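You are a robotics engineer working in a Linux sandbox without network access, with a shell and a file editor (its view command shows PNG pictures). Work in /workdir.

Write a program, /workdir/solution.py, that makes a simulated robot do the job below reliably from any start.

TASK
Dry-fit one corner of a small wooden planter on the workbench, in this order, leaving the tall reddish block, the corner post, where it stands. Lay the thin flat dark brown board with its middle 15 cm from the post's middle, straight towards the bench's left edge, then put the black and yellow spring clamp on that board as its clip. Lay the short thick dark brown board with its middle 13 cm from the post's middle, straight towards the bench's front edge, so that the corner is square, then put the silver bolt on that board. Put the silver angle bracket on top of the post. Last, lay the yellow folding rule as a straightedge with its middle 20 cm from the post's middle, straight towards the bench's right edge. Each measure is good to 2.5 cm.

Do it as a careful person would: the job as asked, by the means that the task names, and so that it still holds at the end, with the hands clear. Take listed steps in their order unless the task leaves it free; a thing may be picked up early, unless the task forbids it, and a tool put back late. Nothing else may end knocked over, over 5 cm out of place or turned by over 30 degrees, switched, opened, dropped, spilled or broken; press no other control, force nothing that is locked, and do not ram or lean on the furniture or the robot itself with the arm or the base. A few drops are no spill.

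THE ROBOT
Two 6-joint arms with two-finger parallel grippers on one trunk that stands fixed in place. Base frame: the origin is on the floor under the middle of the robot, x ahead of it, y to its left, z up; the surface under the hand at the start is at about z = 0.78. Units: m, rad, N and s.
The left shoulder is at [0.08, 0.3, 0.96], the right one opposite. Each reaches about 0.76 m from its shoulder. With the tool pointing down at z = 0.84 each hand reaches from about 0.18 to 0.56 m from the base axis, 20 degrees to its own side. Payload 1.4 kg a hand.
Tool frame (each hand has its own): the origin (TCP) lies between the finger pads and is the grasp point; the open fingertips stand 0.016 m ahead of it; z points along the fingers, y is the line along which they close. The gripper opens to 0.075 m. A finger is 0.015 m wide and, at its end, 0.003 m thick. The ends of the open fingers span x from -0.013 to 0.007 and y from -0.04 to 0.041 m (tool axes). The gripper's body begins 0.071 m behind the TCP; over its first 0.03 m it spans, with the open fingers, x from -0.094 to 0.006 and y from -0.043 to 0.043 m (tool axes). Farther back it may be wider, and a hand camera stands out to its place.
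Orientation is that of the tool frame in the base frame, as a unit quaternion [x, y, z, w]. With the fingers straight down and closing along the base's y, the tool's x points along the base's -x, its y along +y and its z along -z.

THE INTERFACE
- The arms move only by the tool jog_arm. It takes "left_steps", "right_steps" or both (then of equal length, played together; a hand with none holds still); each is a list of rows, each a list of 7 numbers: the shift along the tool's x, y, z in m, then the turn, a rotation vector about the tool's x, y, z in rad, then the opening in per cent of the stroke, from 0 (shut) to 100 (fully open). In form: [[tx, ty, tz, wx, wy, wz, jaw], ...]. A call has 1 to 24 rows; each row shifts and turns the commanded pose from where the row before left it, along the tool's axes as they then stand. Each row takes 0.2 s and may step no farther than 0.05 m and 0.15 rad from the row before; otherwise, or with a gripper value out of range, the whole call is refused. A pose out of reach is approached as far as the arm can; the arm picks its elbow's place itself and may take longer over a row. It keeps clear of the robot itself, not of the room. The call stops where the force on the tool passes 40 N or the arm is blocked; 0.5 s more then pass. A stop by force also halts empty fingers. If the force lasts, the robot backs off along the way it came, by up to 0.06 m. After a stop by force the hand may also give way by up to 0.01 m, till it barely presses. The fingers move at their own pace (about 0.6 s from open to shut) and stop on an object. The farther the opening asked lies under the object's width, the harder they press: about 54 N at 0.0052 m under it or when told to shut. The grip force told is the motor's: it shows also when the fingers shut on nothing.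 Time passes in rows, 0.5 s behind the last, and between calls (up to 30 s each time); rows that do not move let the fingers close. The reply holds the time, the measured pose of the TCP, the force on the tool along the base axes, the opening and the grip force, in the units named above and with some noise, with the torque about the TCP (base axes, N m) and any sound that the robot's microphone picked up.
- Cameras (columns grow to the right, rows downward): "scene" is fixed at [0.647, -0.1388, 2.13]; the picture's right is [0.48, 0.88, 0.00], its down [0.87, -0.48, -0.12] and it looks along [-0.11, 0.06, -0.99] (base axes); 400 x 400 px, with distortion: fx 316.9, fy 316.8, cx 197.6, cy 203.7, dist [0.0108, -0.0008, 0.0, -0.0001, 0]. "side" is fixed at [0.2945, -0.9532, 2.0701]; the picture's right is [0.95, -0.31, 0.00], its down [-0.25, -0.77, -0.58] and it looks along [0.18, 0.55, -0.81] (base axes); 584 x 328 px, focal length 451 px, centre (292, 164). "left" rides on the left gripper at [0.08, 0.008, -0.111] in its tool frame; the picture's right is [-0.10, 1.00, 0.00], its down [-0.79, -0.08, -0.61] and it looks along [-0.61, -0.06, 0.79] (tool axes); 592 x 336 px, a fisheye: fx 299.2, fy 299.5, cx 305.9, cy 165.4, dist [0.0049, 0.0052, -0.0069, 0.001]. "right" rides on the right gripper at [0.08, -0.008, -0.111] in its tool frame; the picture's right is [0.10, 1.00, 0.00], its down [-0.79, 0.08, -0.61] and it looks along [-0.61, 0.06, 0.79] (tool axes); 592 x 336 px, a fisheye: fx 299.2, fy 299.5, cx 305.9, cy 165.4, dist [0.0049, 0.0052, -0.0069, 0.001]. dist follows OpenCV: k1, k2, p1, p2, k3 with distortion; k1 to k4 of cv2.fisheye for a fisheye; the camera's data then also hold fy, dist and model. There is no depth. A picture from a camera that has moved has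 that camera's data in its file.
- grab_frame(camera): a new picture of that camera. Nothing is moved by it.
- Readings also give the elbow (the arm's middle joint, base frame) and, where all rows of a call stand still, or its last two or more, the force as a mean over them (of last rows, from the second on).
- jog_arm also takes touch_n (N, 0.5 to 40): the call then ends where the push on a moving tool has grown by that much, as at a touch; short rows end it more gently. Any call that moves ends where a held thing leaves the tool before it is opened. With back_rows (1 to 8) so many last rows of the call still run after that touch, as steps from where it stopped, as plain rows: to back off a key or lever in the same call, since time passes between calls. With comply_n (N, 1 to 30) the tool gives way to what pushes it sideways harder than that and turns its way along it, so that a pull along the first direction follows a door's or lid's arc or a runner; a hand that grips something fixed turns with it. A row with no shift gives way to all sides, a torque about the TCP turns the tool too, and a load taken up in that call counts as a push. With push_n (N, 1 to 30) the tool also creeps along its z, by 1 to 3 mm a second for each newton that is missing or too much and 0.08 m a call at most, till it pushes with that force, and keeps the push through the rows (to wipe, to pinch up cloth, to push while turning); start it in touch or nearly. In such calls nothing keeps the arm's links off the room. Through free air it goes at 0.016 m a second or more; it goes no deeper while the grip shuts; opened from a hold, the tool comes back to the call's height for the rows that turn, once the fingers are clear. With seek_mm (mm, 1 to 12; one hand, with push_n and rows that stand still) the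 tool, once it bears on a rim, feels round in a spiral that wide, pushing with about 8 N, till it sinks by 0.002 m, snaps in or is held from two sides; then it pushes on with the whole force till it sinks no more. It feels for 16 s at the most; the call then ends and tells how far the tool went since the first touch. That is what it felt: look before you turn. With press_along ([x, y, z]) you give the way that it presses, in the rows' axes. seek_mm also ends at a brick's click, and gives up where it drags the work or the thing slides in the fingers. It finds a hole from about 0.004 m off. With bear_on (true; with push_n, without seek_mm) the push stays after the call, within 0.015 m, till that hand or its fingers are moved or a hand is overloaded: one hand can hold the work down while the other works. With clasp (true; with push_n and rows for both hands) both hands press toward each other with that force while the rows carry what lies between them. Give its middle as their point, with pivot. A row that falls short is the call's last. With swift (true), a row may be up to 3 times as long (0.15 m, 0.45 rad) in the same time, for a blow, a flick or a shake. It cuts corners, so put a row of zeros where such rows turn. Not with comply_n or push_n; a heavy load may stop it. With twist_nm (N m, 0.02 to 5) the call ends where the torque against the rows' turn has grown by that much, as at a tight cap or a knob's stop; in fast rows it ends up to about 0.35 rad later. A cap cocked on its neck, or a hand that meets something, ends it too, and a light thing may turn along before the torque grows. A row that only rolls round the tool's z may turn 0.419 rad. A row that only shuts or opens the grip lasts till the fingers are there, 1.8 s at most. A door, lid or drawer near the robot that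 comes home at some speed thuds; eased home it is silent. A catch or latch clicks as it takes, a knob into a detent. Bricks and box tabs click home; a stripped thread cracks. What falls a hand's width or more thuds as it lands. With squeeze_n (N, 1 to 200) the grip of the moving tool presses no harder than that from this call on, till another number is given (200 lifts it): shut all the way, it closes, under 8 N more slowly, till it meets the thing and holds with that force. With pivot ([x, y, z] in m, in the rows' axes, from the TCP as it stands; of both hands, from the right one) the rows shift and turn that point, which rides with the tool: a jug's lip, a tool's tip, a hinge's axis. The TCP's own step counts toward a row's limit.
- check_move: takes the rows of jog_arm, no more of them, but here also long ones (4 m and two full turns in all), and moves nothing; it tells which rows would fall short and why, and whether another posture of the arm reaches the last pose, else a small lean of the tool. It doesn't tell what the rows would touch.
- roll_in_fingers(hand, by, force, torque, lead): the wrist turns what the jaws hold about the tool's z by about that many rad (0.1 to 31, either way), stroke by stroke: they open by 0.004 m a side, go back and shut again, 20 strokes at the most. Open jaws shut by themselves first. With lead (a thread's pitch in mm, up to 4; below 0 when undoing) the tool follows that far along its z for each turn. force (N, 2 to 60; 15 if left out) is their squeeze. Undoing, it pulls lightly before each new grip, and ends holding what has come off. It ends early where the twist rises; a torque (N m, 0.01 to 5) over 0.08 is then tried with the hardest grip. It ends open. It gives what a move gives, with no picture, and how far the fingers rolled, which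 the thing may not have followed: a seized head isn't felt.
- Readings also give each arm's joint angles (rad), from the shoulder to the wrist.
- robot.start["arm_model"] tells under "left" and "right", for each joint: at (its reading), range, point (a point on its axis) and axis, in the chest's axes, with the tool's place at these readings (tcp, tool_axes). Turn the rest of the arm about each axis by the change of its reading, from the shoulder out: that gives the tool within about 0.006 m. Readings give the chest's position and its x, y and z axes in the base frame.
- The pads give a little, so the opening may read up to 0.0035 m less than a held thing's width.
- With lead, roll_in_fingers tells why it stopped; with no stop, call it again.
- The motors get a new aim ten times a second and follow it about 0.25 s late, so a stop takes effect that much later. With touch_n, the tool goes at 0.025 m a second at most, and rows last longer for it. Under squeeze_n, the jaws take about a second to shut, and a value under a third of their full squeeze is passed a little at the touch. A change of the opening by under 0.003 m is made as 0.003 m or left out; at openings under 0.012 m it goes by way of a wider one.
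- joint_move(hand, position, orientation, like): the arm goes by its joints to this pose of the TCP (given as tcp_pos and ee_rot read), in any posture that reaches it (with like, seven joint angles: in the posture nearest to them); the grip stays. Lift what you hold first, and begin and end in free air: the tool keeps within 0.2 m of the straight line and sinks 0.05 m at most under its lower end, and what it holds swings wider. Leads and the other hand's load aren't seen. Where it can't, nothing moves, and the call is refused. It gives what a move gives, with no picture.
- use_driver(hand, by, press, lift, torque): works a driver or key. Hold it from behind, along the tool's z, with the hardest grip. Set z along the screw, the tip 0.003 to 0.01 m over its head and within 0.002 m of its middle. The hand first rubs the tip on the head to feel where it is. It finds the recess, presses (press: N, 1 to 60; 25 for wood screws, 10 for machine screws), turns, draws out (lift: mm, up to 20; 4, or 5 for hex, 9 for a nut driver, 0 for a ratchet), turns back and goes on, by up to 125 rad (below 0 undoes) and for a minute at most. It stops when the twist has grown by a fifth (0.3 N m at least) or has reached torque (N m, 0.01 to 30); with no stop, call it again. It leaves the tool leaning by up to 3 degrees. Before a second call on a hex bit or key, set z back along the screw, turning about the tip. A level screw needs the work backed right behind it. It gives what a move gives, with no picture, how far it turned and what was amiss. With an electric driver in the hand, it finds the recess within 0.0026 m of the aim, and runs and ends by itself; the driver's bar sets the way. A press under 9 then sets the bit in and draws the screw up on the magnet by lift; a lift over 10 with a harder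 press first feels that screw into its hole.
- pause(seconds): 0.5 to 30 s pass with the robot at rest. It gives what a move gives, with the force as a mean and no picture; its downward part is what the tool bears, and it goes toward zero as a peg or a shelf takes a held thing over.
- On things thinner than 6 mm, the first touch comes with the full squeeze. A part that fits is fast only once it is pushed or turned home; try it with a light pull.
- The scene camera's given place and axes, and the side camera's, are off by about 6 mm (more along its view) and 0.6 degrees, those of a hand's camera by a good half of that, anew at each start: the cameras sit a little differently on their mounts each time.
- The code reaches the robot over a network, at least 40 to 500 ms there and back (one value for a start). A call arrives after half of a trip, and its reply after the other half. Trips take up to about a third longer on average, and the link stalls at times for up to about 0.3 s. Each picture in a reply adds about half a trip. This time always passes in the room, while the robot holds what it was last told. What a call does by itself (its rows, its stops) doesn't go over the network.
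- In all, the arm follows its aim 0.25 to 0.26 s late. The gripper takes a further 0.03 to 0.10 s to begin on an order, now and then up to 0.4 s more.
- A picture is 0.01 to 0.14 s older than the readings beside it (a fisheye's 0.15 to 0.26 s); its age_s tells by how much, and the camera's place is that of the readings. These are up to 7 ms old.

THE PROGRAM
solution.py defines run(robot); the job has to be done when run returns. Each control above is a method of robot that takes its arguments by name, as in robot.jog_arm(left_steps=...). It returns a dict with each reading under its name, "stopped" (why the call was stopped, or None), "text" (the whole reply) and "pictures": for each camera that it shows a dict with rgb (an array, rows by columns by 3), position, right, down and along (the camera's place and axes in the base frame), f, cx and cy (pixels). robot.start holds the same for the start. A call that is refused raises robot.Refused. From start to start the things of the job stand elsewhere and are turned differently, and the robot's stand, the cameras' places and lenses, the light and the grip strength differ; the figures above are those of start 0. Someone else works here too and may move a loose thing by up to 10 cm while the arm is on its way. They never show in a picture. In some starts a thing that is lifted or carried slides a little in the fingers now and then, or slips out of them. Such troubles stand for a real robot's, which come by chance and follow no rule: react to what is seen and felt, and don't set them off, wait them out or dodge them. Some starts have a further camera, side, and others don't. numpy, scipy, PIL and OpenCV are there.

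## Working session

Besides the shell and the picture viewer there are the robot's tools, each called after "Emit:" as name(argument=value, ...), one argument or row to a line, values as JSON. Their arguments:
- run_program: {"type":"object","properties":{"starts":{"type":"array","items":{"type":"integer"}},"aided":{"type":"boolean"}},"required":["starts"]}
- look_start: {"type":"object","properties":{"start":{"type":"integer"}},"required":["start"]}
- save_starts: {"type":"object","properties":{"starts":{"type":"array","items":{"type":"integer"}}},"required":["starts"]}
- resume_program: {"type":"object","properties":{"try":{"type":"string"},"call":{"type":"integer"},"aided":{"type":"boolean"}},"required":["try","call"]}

Start 0 reads:
t: 0.0
left_tcp_pos: [0.3968, 0.3007, 0.8854]
left_ee_rot: [0.003, 1.0, 0.003, 0.0]
left_contact_force: [0.5, 0.1, -0.5]
left_torque: [-0.02, -0.05, 0.03]
left_grip_width: 0.075
left_grip_force: 0.1
left_joint angles: [0.002, 0.464, 0.0, 1.628, 1.047, 1.576, -0.003]
left_elbow: [0.1979, 0.3, 1.196]
right_tcp_pos: [0.3966, -0.3025, 0.8845]
right_ee_rot: [0.0, 1.0, -0.003, -0.001]
right_contact_force: [0.4, -0.1, -1.0]
right_torque: [0.01, 0.0, -0.01]
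right_grip_width: 0.075
right_grip_force: 0.0
right_joint angles: [-0.005, 0.468, 0.0, 1.628, 1.047, 1.576, -0.003]
right_elbow: [0.1989, -0.3011, 1.1959]
chest position: [-0.0, -0.0001, 0.9598]
chest axes: [[1.0, 0.0, 0.0], [0.0, 1.0, 0.0], [0.0, 0.0, 1.0]]
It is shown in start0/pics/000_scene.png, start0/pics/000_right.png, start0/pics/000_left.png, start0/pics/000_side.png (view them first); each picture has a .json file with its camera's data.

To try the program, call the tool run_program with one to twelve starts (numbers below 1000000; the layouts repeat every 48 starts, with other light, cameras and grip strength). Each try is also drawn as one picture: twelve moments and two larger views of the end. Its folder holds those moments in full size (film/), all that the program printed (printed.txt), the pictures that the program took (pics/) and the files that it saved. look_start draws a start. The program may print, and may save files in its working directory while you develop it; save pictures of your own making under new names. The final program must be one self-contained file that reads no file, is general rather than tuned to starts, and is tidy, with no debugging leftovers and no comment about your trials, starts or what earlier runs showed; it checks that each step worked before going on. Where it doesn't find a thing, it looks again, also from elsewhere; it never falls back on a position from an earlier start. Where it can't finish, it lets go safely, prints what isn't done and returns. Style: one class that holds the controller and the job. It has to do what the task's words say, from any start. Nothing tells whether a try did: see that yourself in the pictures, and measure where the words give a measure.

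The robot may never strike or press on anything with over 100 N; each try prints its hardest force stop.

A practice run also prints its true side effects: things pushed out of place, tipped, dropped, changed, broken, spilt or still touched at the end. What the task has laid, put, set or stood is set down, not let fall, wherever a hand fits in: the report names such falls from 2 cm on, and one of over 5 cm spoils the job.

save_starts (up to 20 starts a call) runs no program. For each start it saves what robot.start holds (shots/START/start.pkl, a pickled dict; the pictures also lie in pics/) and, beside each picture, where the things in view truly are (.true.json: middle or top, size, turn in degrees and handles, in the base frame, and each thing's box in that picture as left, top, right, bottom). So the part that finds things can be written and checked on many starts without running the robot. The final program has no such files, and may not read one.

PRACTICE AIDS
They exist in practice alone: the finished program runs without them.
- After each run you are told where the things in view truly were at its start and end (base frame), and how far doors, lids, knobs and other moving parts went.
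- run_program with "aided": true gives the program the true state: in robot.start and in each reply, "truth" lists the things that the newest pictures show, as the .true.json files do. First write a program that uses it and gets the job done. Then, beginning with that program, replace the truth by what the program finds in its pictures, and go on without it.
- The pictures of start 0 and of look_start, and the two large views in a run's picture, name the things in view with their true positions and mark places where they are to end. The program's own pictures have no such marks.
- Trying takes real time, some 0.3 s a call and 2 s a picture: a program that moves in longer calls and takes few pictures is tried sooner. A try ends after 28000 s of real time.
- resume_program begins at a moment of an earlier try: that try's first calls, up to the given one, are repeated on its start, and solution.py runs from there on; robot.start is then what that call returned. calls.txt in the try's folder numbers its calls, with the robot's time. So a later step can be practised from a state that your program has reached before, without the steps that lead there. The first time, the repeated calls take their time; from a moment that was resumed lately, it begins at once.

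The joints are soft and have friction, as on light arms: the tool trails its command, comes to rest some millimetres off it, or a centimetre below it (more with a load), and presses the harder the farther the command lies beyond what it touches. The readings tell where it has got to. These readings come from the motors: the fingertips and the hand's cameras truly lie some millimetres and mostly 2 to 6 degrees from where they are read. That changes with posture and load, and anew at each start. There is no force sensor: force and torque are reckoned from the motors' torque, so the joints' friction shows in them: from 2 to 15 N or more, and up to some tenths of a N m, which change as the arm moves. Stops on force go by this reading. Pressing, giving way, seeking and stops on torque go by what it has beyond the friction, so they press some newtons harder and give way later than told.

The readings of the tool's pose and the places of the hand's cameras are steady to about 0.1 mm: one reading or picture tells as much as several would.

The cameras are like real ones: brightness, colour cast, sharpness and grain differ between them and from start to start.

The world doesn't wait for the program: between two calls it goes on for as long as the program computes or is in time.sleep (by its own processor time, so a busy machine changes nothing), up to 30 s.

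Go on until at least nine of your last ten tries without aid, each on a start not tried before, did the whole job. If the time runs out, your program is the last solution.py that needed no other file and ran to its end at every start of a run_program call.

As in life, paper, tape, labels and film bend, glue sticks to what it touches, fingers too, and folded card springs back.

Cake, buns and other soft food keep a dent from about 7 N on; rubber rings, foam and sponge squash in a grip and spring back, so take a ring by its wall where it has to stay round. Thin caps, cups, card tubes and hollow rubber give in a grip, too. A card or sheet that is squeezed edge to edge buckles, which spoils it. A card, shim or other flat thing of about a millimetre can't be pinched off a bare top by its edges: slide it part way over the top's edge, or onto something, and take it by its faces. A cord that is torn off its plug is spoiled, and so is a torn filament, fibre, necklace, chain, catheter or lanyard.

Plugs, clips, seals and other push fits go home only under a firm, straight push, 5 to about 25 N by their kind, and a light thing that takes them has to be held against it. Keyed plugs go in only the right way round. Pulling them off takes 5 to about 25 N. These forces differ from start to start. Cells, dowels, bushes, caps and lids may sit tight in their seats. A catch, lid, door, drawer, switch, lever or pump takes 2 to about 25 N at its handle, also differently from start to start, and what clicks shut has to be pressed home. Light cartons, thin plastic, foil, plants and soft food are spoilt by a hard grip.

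```bash
cd /workdir; ls -laR . | head -50; cat start0/pics/*.json; nproc; free -g; python3 -c "import cv2, scipy, numpy; print(cv2.__version__, scipy.__version__, numpy.__version__)"; pip list 2>/dev/null
```

```text
.:
total 16
drwxr-xr-x  4 agent agent 4096 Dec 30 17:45 .
drwxr-xr-x 22 root  root  4096 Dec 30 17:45 ..
drwxr-xr-x  2 agent agent 4096 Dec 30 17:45 pics
drwxr-xr-x  3 agent agent 4096 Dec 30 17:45 start0

./pics:
total 8
drwxr-xr-x 2 agent agent 4096 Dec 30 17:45 .
drwxr-xr-x 4 agent agent 4096 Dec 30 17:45 ..

./start0:
total 12
drwxr-xr-x 3 agent agent 4096 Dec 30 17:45 .
drwxr-xr-x 4 agent agent 4096 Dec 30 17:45 ..
drwxr-xr-x 2 agent agent 4096 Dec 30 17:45 pics

./start0/pics:
total 1168
drwxr-xr-x 2 agent agent   4096 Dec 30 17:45 .
drwxr-xr-x 3 agent agent   4096 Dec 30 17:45 ..
-rw-r--r-- 1 agent agent    271 Jan  1  1970 000_left.json
-rw-r--r-- 1 agent agent 304902 Jan  1  1970 000_left.png
-rw-r--r-- 1 agent agent    274 Jan  1  1970 000_right.json
-rw-r--r-- 1 agent agent 279640 Jan  1  1970 000_right.png
-rw-r--r-- 1 agent agent    271 Jan  1  1970 000_scene.json
-rw-r--r-- 1 agent agent 262368 Jan  1  1970 000_scene.png
-rw-r--r-- 1 agent agent    198 Jan  1  1970 000_side.json
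-rw-r--r-- 1 agent agent 312529 Jan  1  1970 000_side.png
{"position": [0.317, 0.3071, 0.9962], "right": [0.1042, 0.9945, 0.0062], "down": [0.7863, -0.0862, 0.6118], "along": [0.609, -0.0589, -0.791], "f": 299.2, "cx": 305.9, "cy": 165.4, "fy": 299.5, "dist": [0.0049, 0.0052, -0.0069, 0.001], "model": "fisheye", "age_s": 0.226}{"position": [0.3169, -0.3098, 0.9948], "right": [-0.096, 0.9954, -0.0047], "down": [0.7882, 0.0789, 0.6104], "along": [0.6079, 0.0549, -0.7921], "f": 299.2, "cx": 305.9, "cy": 165.4, "fy": 299.5, "dist": [0.0049, 0.0052, -0.0069, 0.001], "model": "fisheye", "age_s": 0.246}{"position": [0.647, -0.1388, 2.13], "right": [0.4809, 0.8768, 0.0], "down": [0.8704, -0.4774, -0.1201], "along": [-0.1053, 0.0578, -0.9928], "f": 316.9, "cx": 197.6, "cy": 203.7, "fy": 316.8, "dist": [0.0108, -0.0008, 0.0, -0.0001, 0], "model": "radial", "age_s": 0.043}{"position": [0.2945, -0.9532, 2.0701], "right": [0.9519, -0.3065, 0.0], "down": [-0.249, -0.7735, -0.5828], "along": [0.1786, 0.5547, -0.8126], "f": 450.6, "cx": 292.0, "cy": 164.0, "age_s": 0.045}2
               total        used        free      shared  buff/cache   available
Mem:               3           0           3           0           0           3
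Swap:              0           0           0
4.12.0 1.16.1 2.3.5
```

View /workdir/start0/pics/000_scene.png

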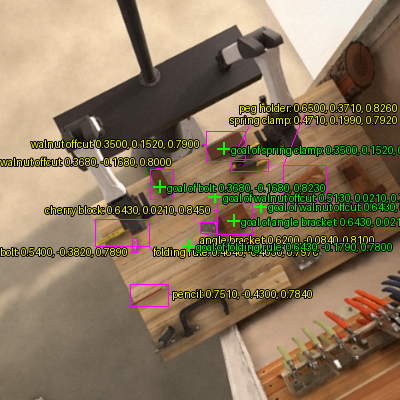

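View /workdir/start0/pics/000_right.png

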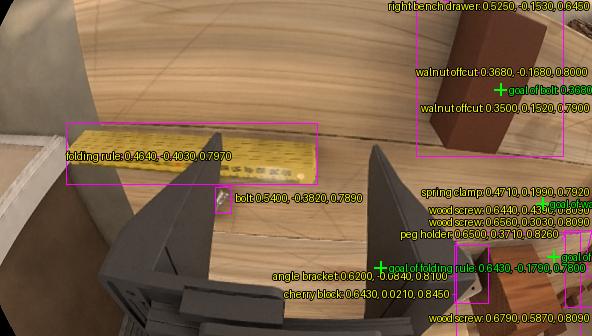

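View /workdir/start0/pics/000_left.png

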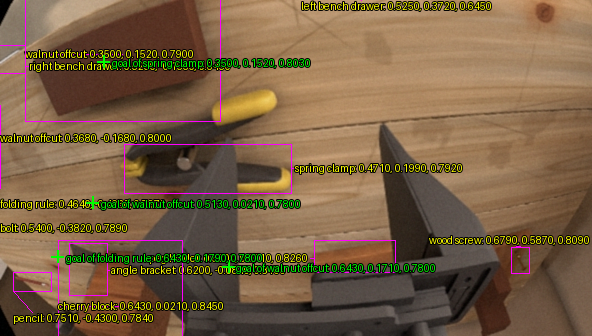

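View /workdir/start0/pics/000_side.png

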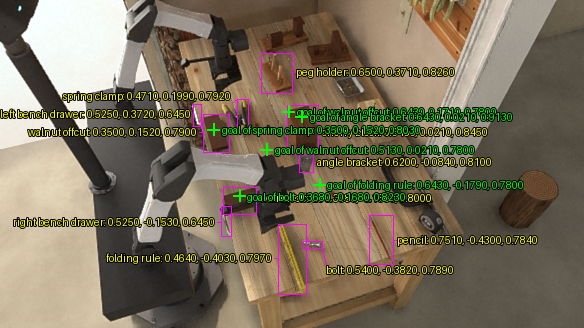

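Emit:
save_starts(
  starts=[0,1,2,3,4,5,6,7,8,9,10,11,12,13,14,15,16,17,18,19],
)

```text
shots/0: start.pkl, pics/000_scene.true.json, pics/000_right.true.json, pics/000_left.true.json, pics/000_side.true.json
shots/1: start.pkl, pics/000_scene.true.json, pics/000_right.true.json, pics/000_left.true.json, pics/000_side.true.json
shots/2: start.pkl, pics/000_scene.true.json, pics/000_right.true.json, pics/000_left.true.json, pics/000_side.true.json
shots/3: start.pkl, pics/000_scene.true.json, pics/000_right.true.json, pics/000_left.true.json, pics/000_side.true.json
shots/4: start.pkl, pics/000_scene.true.json, pics/000_right.true.json, pics/000_left.true.json, pics/000_side.true.json
shots/5: start.pkl, pics/000_scene.true.json, pics/000_right.true.json, pics/000_left.true.json, pics/000_side.true.json
shots/6: start.pkl, pics/000_scene.true.json, pics/000_right.true.json, pics/000_left.true.json, pics/000_side.true.json
shots/7: start.pkl, pics/000_scene.true.json, pics/000_right.true.json, pics/000_left.true.json, pics/000_side.true.json
shots/8: start.pkl, pics/000_scene.true.json, pics/000_right.true.json, pics/000_left.true.json, pics/000_side.true.json
shots/9: start.pkl, pics/000_scene.true.json, pics/000_right.true.json, pics/000_left.true.json, pics/000_side.true.json
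shots/10: start.pkl, pics/000_scene.true.json, pics/000_right.true.json, pics/000_left.true.json, pics/000_side.true.json
shots/11: start.pkl, pics/000_scene.true.json, pics/000_right.true.json, pics/000_left.true.json, pics/000_side.true.json
shots/12: start.pkl, pics/000_scene.true.json, pics/000_right.true.json, pics/000_left.true.json, pics/000_side.true.json
shots/13: start.pkl, pics/000_scene.true.json, pics/000_right.true.json, pics/000_left.true.json, pics/000_side.true.json
shots/14: start.pkl, pics/000_scene.true.json, pics/000_right.true.json, pics/000_left.true.json, pics/000_side.true.json
shots/15: start.pkl, pics/000_scene.true.json, pics/000_right.true.json, pics/000_left.true.json, pics/000_side.true.json
shots/16: start.pkl, pics/000_scene.true.json, pics/000_right.true.json, pics/000_left.true.json, pics/000_side.true.json
shots/17: start.pkl, pics/000_scene.true.json, pics/000_right.true.json, pics/000_left.true.json, pics/000_side.true.json
shots/18: start.pkl, pics/000_scene.true.json, pics/000_right.true.json, pics/000_left.true.json, pics/000_side.true.json
shots/19: start.pkl, pics/000_scene.true.json, pics/000_right.true.json, pics/000_left.true.json, pics/000_side.true.json
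```

Emit:
save_starts(
  starts=[20,21,22,23,24,25,26,27,28,29,30,31,32,33,34,35],
)

```text
shots/20: start.pkl, pics/000_scene.true.json, pics/000_right.true.json, pics/000_left.true.json, pics/000_side.true.json
shots/21: start.pkl, pics/000_scene.true.json, pics/000_right.true.json, pics/000_left.true.json, pics/000_side.true.json
shots/22: start.pkl, pics/000_scene.true.json, pics/000_right.true.json, pics/000_left.true.json, pics/000_side.true.json
shots/23: start.pkl, pics/000_scene.true.json, pics/000_right.true.json, pics/000_left.true.json, pics/000_side.true.json
shots/24: start.pkl, pics/000_scene.true.json, pics/000_right.true.json, pics/000_left.true.json, pics/000_side.true.json
shots/25: start.pkl, pics/000_scene.true.json, pics/000_right.true.json, pics/000_left.true.json, pics/000_side.true.json
shots/26: start.pkl, pics/000_scene.true.json, pics/000_right.true.json, pics/000_left.true.json, pics/000_side.true.json
shots/27: start.pkl, pics/000_scene.true.json, pics/000_right.true.json, pics/000_left.true.json, pics/000_side.true.json
shots/28: start.pkl, pics/000_scene.true.json, pics/000_right.true.json, pics/000_left.true.json, pics/000_side.true.json
shots/29: start.pkl, pics/000_scene.true.json, pics/000_right.true.json, pics/000_left.true.json, pics/000_side.true.json
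shots/30: start.pkl, pics/000_scene.true.json, pics/000_right.true.json, pics/000_left.true.json, pics/000_side.true.json
shots/31: start.pkl, pics/000_scene.true.json, pics/000_right.true.json, pics/000_left.true.json, pics/000_side.true.json
shots/32: start.pkl, pics/000_scene.true.json, pics/000_right.true.json, pics/000_left.true.json, pics/000_side.true.json
shots/33: start.pkl, pics/000_scene.true.json, pics/000_right.true.json, pics/000_left.true.json, pics/000_side.true.json
shots/34: start.pkl, pics/000_scene.true.json, pics/000_right.true.json, pics/000_left.true.json, pics/000_side.true.json
shots/35: start.pkl, pics/000_scene.true.json, pics/000_right.true.json, pics/000_left.true.json, pics/000_side.true.json
```

```bash
cd /workdir; python3 -c "
import importlib.metadata as m
print(sorted((d.metadata['Name'],d.version) for d in m.distributions()))"; mkdir -p dev view; cat > dev/montage.py <<'EOF'
import sys, pickle, numpy as np, cv2
def load(s): return pickle.load(open(f'/workdir/shots/{s}/start.pkl','rb'))
if __name__=='__main__':
    cam=sys.argv[1]; ss=[int(a) for a in sys.argv[4:]]; cols=int(sys.argv[2]); sc=float(sys.argv[3])
    ims=[]
    for s in ss:
        d=load(s)
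        if cam not in d['pictures']: continue
        im=d['pictures'][cam]['rgb'][:,:,::-1].copy()
        im=cv2.resize(im,None,fx=sc,fy=sc,interpolation=cv2.INTER_CUBIC)
        cv2.putText(im,str(s),(5,20),0,0.7,(0,255,255),2)
        ims.append(im)
    H=max(i.shape[0] for i in ims); W=max(i.shape[1] for i in ims)
    rows=(len(ims)+cols-1)//cols
    out=np.zeros((rows*H,cols*W,3),np.uint8)
    for k,i in enumerate(ims): out[k//cols*H:k//cols*H+i.shape[0],k%cols*W:k%cols*W+i.shape[1]]=i
    cv2.imwrite('/workdir/view/m.png',out)
EOF
python3 dev/montage.py scene 4 1 0 1 2 3 4 5 6 7 8 9 10 11
```

```text
[('PyOpenGL', '3.1.10'), ('absl-py', '2.2.2'), ('etils', '1.12.0'), ('fsspec', '2024.12.0'), ('glfw', '2.10.0'), ('importlib_resources', '6.4.4'), ('mujoco', '3.10.0'), ('numpy', '2.3.5'), ('opencv-python-headless', '4.12.0.88'), ('pillow', '12.3.0'), ('scipy', '1.16.1'), ('typing_extensions', '4.15.0'), ('zipp', '3.21.0')]
```

View /workdir/view/m.png

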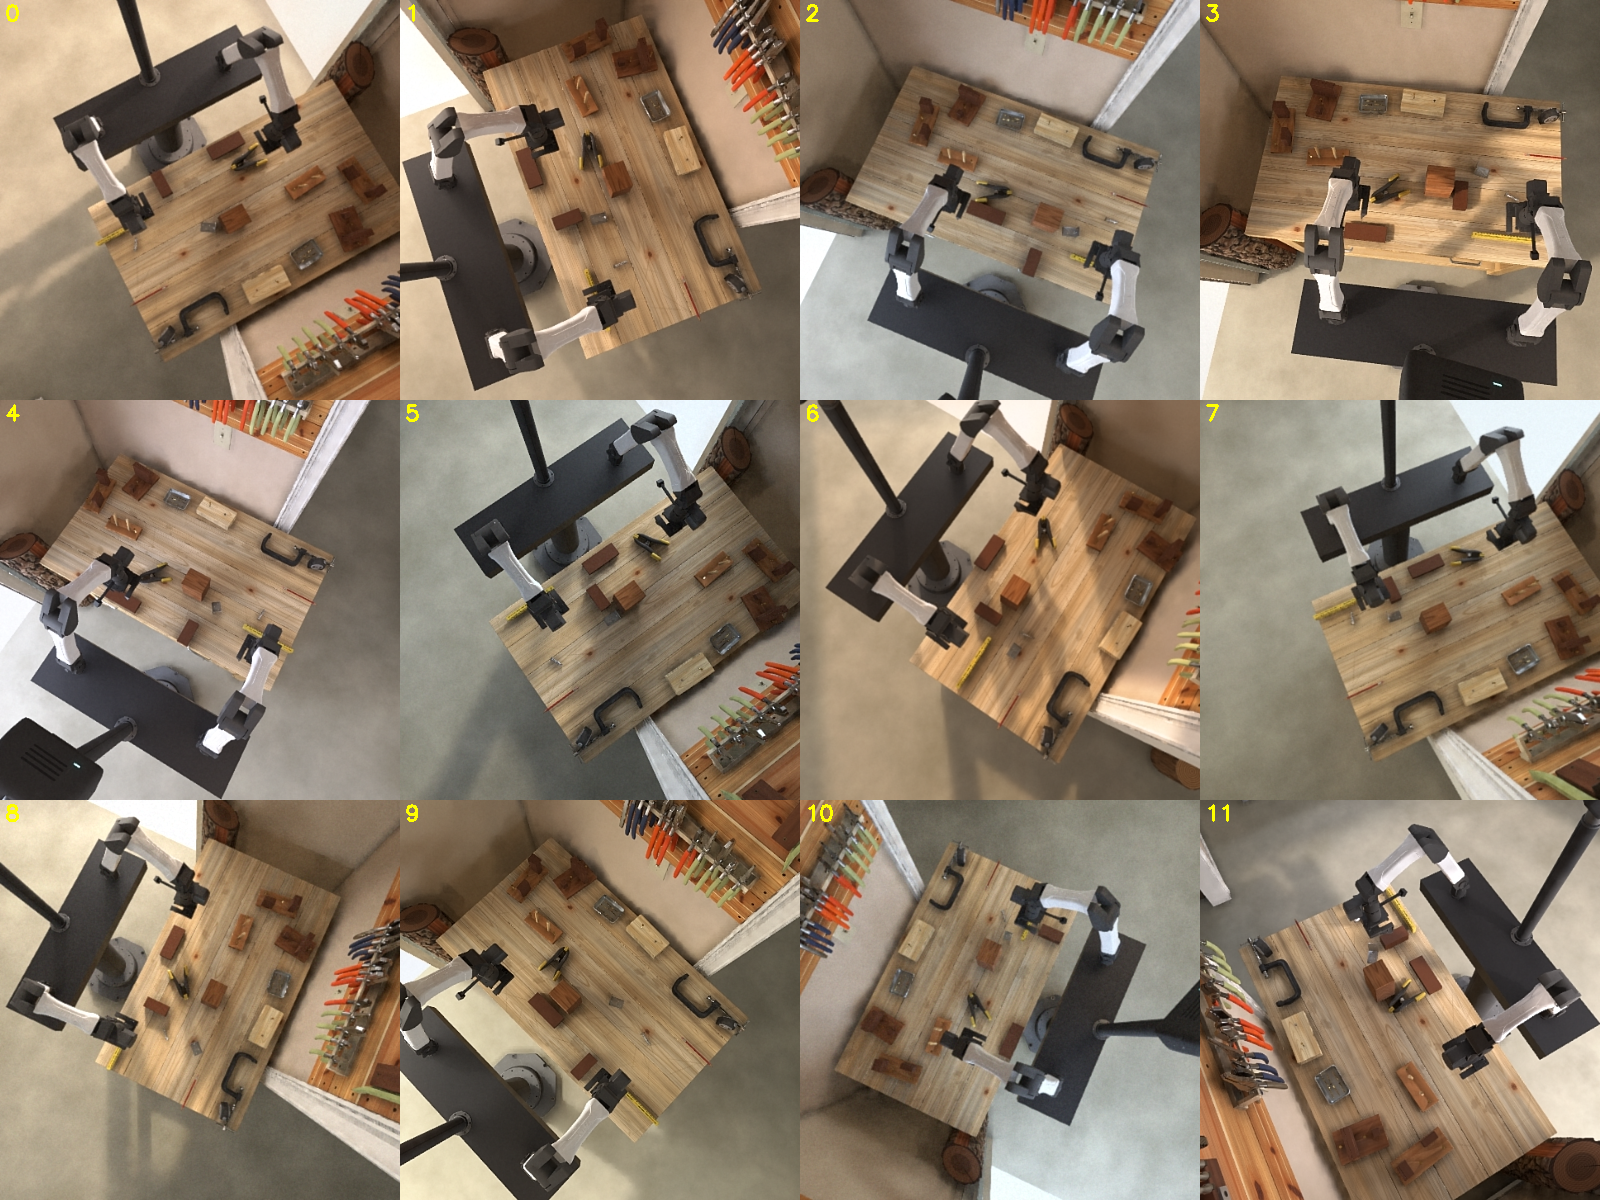

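```bash
cd /workdir; cat > dev/truth.py <<'EOF'
import json, glob, pickle
def truth(s):
    out={}
    for f in sorted(glob.glob(f'/workdir/shots/{s}/pics/000_*.true.json')):
        for t in json.load(open(f))['things']:
            n=t['name']
            if n=='walnut offcut': n='thin' if max(t['size'])>0.135 else 'thick'
            if n=='wood screw': continue
            out.setdefault(n,t)
    return out
if __name__=='__main__':
    T={s:truth(s) for s in range(36)}
    names=sorted({n for t in T.values() for n in t})
    print(names)
    for n in ['workbench top','cherry block','thin','thick']:
        print(n)
        for s,t in T.items():
            if n in t: 
                a=t[n]; print('  ',s,a.get('centre',a.get('top')),a['size'],a['yaw'],a.get('tilt'))
            else: print('  ',s,'--')
EOF
python3 dev/truth.py
```

```text
['angle bracket', 'bolt', 'cherry block', 'clamp holder', 'folding rule', 'left bench drawer', 'peg holder', 'pencil', 'right bench drawer', 'spring clamp', 'thick', 'thin', 'workbench top']
workbench top
   0 [0.66, 0.11, 0.78] [1.19, 0.69] -90.0 None
   1 --
   2 [0.66, 0.16, 0.78] [1.19, 0.69] -90.0 None
   3 [0.66, 0.11, 0.78] [1.19, 0.69] -90.0 None
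   4 [0.71, 0.16, 0.78] [1.19, 0.69] -90.0 None
   5 [0.66, 0.06, 0.78] [1.19, 0.69] -90.0 None
   6 [0.71, 0.11, 0.78] [1.19, 0.69] -90.0 None
   7 [0.66, 0.06, 0.78] [1.19, 0.69] -90.0 None
   8 [0.71, 0.11, 0.78] [1.19, 0.69] -90.0 None
   9 [0.71, 0.06, 0.78] [1.19, 0.69] -90.0 None
   10 [0.61, 0.06, 0.78] [1.19, 0.69] -90.0 None
   11 [0.61, 0.06, 0.78] [1.19, 0.69] -90.0 None
   12 [0.71, 0.11, 0.78] [1.19, 0.69] -90.0 None
   13 [0.66, 0.11, 0.78] [1.19, 0.69] -90.0 None
   14 [0.71, 0.06, 0.78] [1.19, 0.69] -90.0 None
   15 [0.66, 0.11, 0.78] [1.19, 0.69] -90.0 None
   16 [0.61, 0.06, 0.78] [1.19, 0.69] -90.0 None
   17 [0.61, 0.16, 0.78] [1.19, 0.69] -90.0 None
   18 [0.66, 0.11, 0.78] [1.19, 0.69] -90.0 None
   19 [0.61, 0.11, 0.78] [1.19, 0.69] -90.0 None
   20 [0.66, 0.16, 0.78] [1.19, 0.69] -90.0 None
   21 [0.66, 0.11, 0.78] [1.19, 0.69] -90.0 None
   22 [0.61, 0.11, 0.78] [1.19, 0.69] -90.0 None
   23 [0.66, 0.16, 0.78] [1.19, 0.69] -90.0 None
   24 [0.66, 0.16, 0.78] [1.19, 0.69] -90.0 None
   25 [0.66, 0.11, 0.78] [1.19, 0.69] -90.0 None
   26 [0.66, 0.11, 0.78] [1.19, 0.69] -90.0 None
   27 [0.71, 0.11, 0.78] [1.19, 0.69] -90.0 None
   28 [0.66, 0.06, 0.78] [1.19, 0.69] -90.0 None
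   29 [0.61, 0.11, 0.78] [1.19, 0.69] -90.0 None
   30 [0.61, 0.11, 0.78] [1.19, 0.69] -90.0 None
   31 [0.66, 0.11, 0.78] [1.19, 0.69] -90.0 None
   32 [0.71, 0.16, 0.78] [1.19, 0.69] -90.0 None
   33 [0.71, 0.11, 0.78] [1.19, 0.69] -90.0 None
   34 [0.66, 0.11, 0.78] [1.19, 0.69] -90.0 None
   35 [0.66, 0.11, 0.78] [1.19, 0.69] -90.0 None
cherry block
   0 [0.643, 0.021, 0.845] [0.1, 0.08, 0.13] -90.0 0
   1 [0.649, 0.08, 0.845] [0.1, 0.08, 0.13] -90.0 0
   2 [0.533, -0.066, 0.845] [0.1, 0.08, 0.13] -90.0 0
   3 [0.573, -0.006, 0.845] [0.1, 0.08, 0.13] -90.0 0
   4 [0.598, 0.048, 0.845] [0.1, 0.08, 0.13] -90.0 0
   5 [0.575, -0.013, 0.845] [0.1, 0.08, 0.13] -90.0 0
   6 [0.572, -0.035, 0.845] [0.1, 0.08, 0.13] -90.0 0
   7 [0.614, -0.098, 0.845] [0.1, 0.08, 0.13] -90.0 0
   8 [0.709, 0.006, 0.845] [0.1, 0.08, 0.13] -90.0 0
   9 [0.576, 0.06, 0.845] [0.1, 0.08, 0.13] -90.0 0
   10 [0.541, -0.096, 0.845] [0.1, 0.08, 0.13] -90.0 0
   11 [0.534, -0.106, 0.845] [0.1, 0.08, 0.13] -90.0 0
   12 [0.64, 0.046, 0.845] [0.1, 0.08, 0.13] -90.0 0
   13 [0.55, -0.005, 0.845] [0.1, 0.08, 0.13] -90.0 0
   14 [0.658, -0.095, 0.845] [0.1, 0.08, 0.13] -90.0 0
   15 [0.55, 0.062, 0.845] [0.1, 0.08, 0.13] -90.0 0
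   16 [0.66, 0.044, 0.845] [0.1, 0.08, 0.13] -90.0 0
   17 [0.455, 0.006, 0.845] [0.1, 0.08, 0.13] -90.0 0
   18 [0.585, -0.127, 0.845] [0.1, 0.08, 0.13] -90.0 0
   19 [0.554, -0.034, 0.845] [0.1, 0.08, 0.13] -90.0 0
   20 [0.516, -0.028, 0.845] [0.1, 0.08, 0.13] -90.0 0
   21 [0.597, 0.051, 0.845] [0.1, 0.08, 0.13] -90.0 0
   22 [0.533, 0.055, 0.845] [0.1, 0.08, 0.13] -90.0 0
   23 [0.538, 0.001, 0.845] [0.1, 0.08, 0.13] -90.0 0
   24 [0.563, 0.033, 0.845] [0.1, 0.08, 0.13] -90.0 0
   25 [0.619, 0.125, 0.845] [0.1, 0.08, 0.13] -90.0 0
   26 [0.513, 0.021, 0.845] [0.1, 0.08, 0.13] -90.0 0
   27 [0.541, -0.095, 0.845] [0.1, 0.08, 0.13] -90.0 0
   28 [0.503, -0.124, 0.845] [0.1, 0.08, 0.13] -90.0 0
   29 [0.506, -0.057, 0.845] [0.1, 0.08, 0.13] -90.0 0
   30 [0.494, -0.08, 0.845] [0.1, 0.08, 0.13] -90.0 0
   31 [0.55, -0.033, 0.845] [0.1, 0.08, 0.13] -90.0 0
   32 [0.613, 0.031, 0.845] [0.1, 0.08, 0.13] -90.0 0
   33 [0.677, 0.104, 0.845] [0.1, 0.08, 0.13] -90.0 0
   34 [0.592, -0.04, 0.845] [0.1, 0.08, 0.13] -90.0 0
   35 [0.63, 0.01, 0.845] [0.1, 0.08, 0.13] -90.0 0
thin
   0 [0.35, 0.152, 0.79] [0.16, 0.06, 0.02] -90.0 0
   1 [0.352, 0.259, 0.79] [0.16, 0.06, 0.02] -90.0 0
   2 [0.473, 0.176, 0.79] [0.16, 0.06, 0.02] -90.0 0
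   3 [0.36, 0.252, 0.79] [0.16, 0.06, 0.02] -90.0 0
   4 [0.394, 0.315, 0.79] [0.16, 0.06, 0.02] -90.0 0
   5 [0.365, 0.0, 0.79] [0.16, 0.06, 0.02] -90.0 0
   6 [0.377, 0.073, 0.79] [0.16, 0.06, 0.02] -90.0 0
   7 [0.37, -0.014, 0.79] [0.16, 0.06, 0.02] -90.0 0
   8 [0.43, 0.155, 0.79] [0.16, 0.06, 0.02] -90.0 0
   9 [0.481, 0.094, 0.79] [0.16, 0.06, 0.02] -90.0 0
   10 [0.289, 0.209, 0.79] [0.16, 0.06, 0.02] -90.0 0
   11 [0.35, -0.065, 0.79] [0.16, 0.06, 0.02] -90.0 0
   12 [0.383, 0.026, 0.79] [0.16, 0.06, 0.02] -90.0 0
   13 [0.346, 0.24, 0.79] [0.16, 0.06, 0.02] -90.0 0
   14 [0.383, 0.128, 0.79] [0.16, 0.06, 0.02] -90.0 0
   15 [0.383, 0.301, 0.79] [0.16, 0.06, 0.02] -90.0 0
   16 [0.407, 0.099, 0.79] [0.16, 0.06, 0.02] -90.0 0
   17 [0.289, 0.173, 0.79] [0.16, 0.06, 0.02] -90.0 0
   18 [0.444, 0.055, 0.79] [0.16, 0.06, 0.02] -90.0 0
   19 [0.306, 0.186, 0.79] [0.16, 0.06, 0.02] -90.0 0
   20 [0.388, 0.135, 0.79] [0.16, 0.06, 0.02] -90.0 0
   21 [0.353, 0.021, 0.79] [0.16, 0.06, 0.02] -90.0 0
   22 [0.402, 0.16, 0.79] [0.16, 0.06, 0.02] -90.0 0
   23 [0.334, 0.074, 0.79] [0.16, 0.06, 0.02] -90.0 0
   24 [0.464, 0.255, 0.79] [0.16, 0.06, 0.02] -90.0 0
   25 [0.404, 0.089, 0.79] [0.16, 0.06, 0.02] -90.0 0
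   26 [0.367, 0.129, 0.79] [0.16, 0.06, 0.02] -90.0 0
   27 [0.442, 0.035, 0.79] [0.16, 0.06, 0.02] -90.0 0
   28 [0.378, 0.112, 0.79] [0.16, 0.06, 0.02] -90.0 0
   29 [0.308, 0.018, 0.79] [0.16, 0.06, 0.02] -90.0 0
   30 [0.341, 0.12, 0.79] [0.16, 0.06, 0.02] -90.0 0
   31 [0.374, 0.204, 0.79] [0.16, 0.06, 0.02] -90.0 0
   32 [0.417, 0.23, 0.79] [0.16, 0.06, 0.02] -90.0 0
   33 [0.483, 0.091, 0.79] [0.16, 0.06, 0.02] -90.0 0
   34 [0.374, 0.064, 0.79] [0.16, 0.06, 0.02] -90.0 0
   35 [0.402, 0.084, 0.79] [0.16, 0.06, 0.02] -90.0 0
thick
   0 [0.368, -0.168, 0.8] [0.11, 0.05, 0.04] 0.0 0
   1 [0.422, 0.013, 0.8] [0.11, 0.05, 0.04] 0.0 0
   2 [0.348, -0.075, 0.8] [0.11, 0.05, 0.04] 0.0 0
   3 [0.543, -0.096, 0.8] [0.11, 0.05, 0.04] 0.0 0
   4 [0.402, -0.02, 0.8] [0.11, 0.05, 0.04] 0.0 0
   5 [0.499, -0.108, 0.8] [0.11, 0.05, 0.04] 0.0 0
   6 [0.523, -0.159, 0.8] [0.11, 0.05, 0.04] 0.0 0
   7 [0.411, -0.204, 0.8] [0.11, 0.05, 0.04] 0.0 0
   8 [0.499, -0.149, 0.8] [0.11, 0.05, 0.04] 0.0 0
   9 [0.429, -0.186, 0.8] [0.11, 0.05, 0.04] 0.0 0
   10 [0.327, -0.319, 0.8] [0.11, 0.05, 0.04] 0.0 0
   11 [0.379, -0.27, 0.8] [0.11, 0.05, 0.04] 0.0 0
   12 [0.525, -0.083, 0.8] [0.11, 0.05, 0.04] 0.0 0
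   13 [0.376, -0.065, 0.8] [0.11, 0.05, 0.04] 0.0 0
   14 [0.444, -0.152, 0.8] [0.11, 0.05, 0.04] 0.0 0
   15 [0.368, -0.131, 0.8] [0.11, 0.05, 0.04] 0.0 0
   16 [0.381, -0.064, 0.8] [0.11, 0.05, 0.04] 0.0 0
   17 [0.3, -0.226, 0.8] [0.11, 0.05, 0.04] 0.0 0
   18 [0.369, -0.178, 0.8] [0.11, 0.05, 0.04] 0.0 0
   19 [0.349, -0.205, 0.8] [0.11, 0.05, 0.04] 0.0 0
   20 [0.353, -0.177, 0.8] [0.11, 0.05, 0.04] 0.0 0
   21 [0.466, -0.187, 0.8] [0.11, 0.05, 0.04] 0.0 0
   22 [0.302, -0.09, 0.8] [0.11, 0.05, 0.04] 0.0 0
   23 [0.448, -0.148, 0.8] [0.11, 0.05, 0.04] 0.0 0
   24 [0.367, -0.107, 0.8] [0.11, 0.05, 0.04] 0.0 0
   25 [0.453, -0.087, 0.8] [0.11, 0.05, 0.04] 0.0 0
   26 [0.402, -0.074, 0.8] [0.11, 0.05, 0.04] 0.0 0
   27 [0.544, -0.206, 0.8] [0.11, 0.05, 0.04] 0.0 0
   28 [0.345, -0.177, 0.8] [0.11, 0.05, 0.04] 0.0 0
   29 [0.411, -0.157, 0.8] [0.11, 0.05, 0.04] 0.0 0
   30 [0.377, -0.209, 0.8] [0.11, 0.05, 0.04] 0.0 0
   31 [0.558, -0.21, 0.8] [0.11, 0.05, 0.04] 0.0 0
   32 [0.395, -0.121, 0.8] [0.11, 0.05, 0.04] 0.0 0
   33 [0.415, -0.078, 0.8] [0.11, 0.05, 0.04] 0.0 0
   34 [0.37, -0.06, 0.8] [0.11, 0.05, 0.04] 0.0 0
   35 [0.428, -0.094, 0.8] [0.11, 0.05, 0.04] 0.0 0
```

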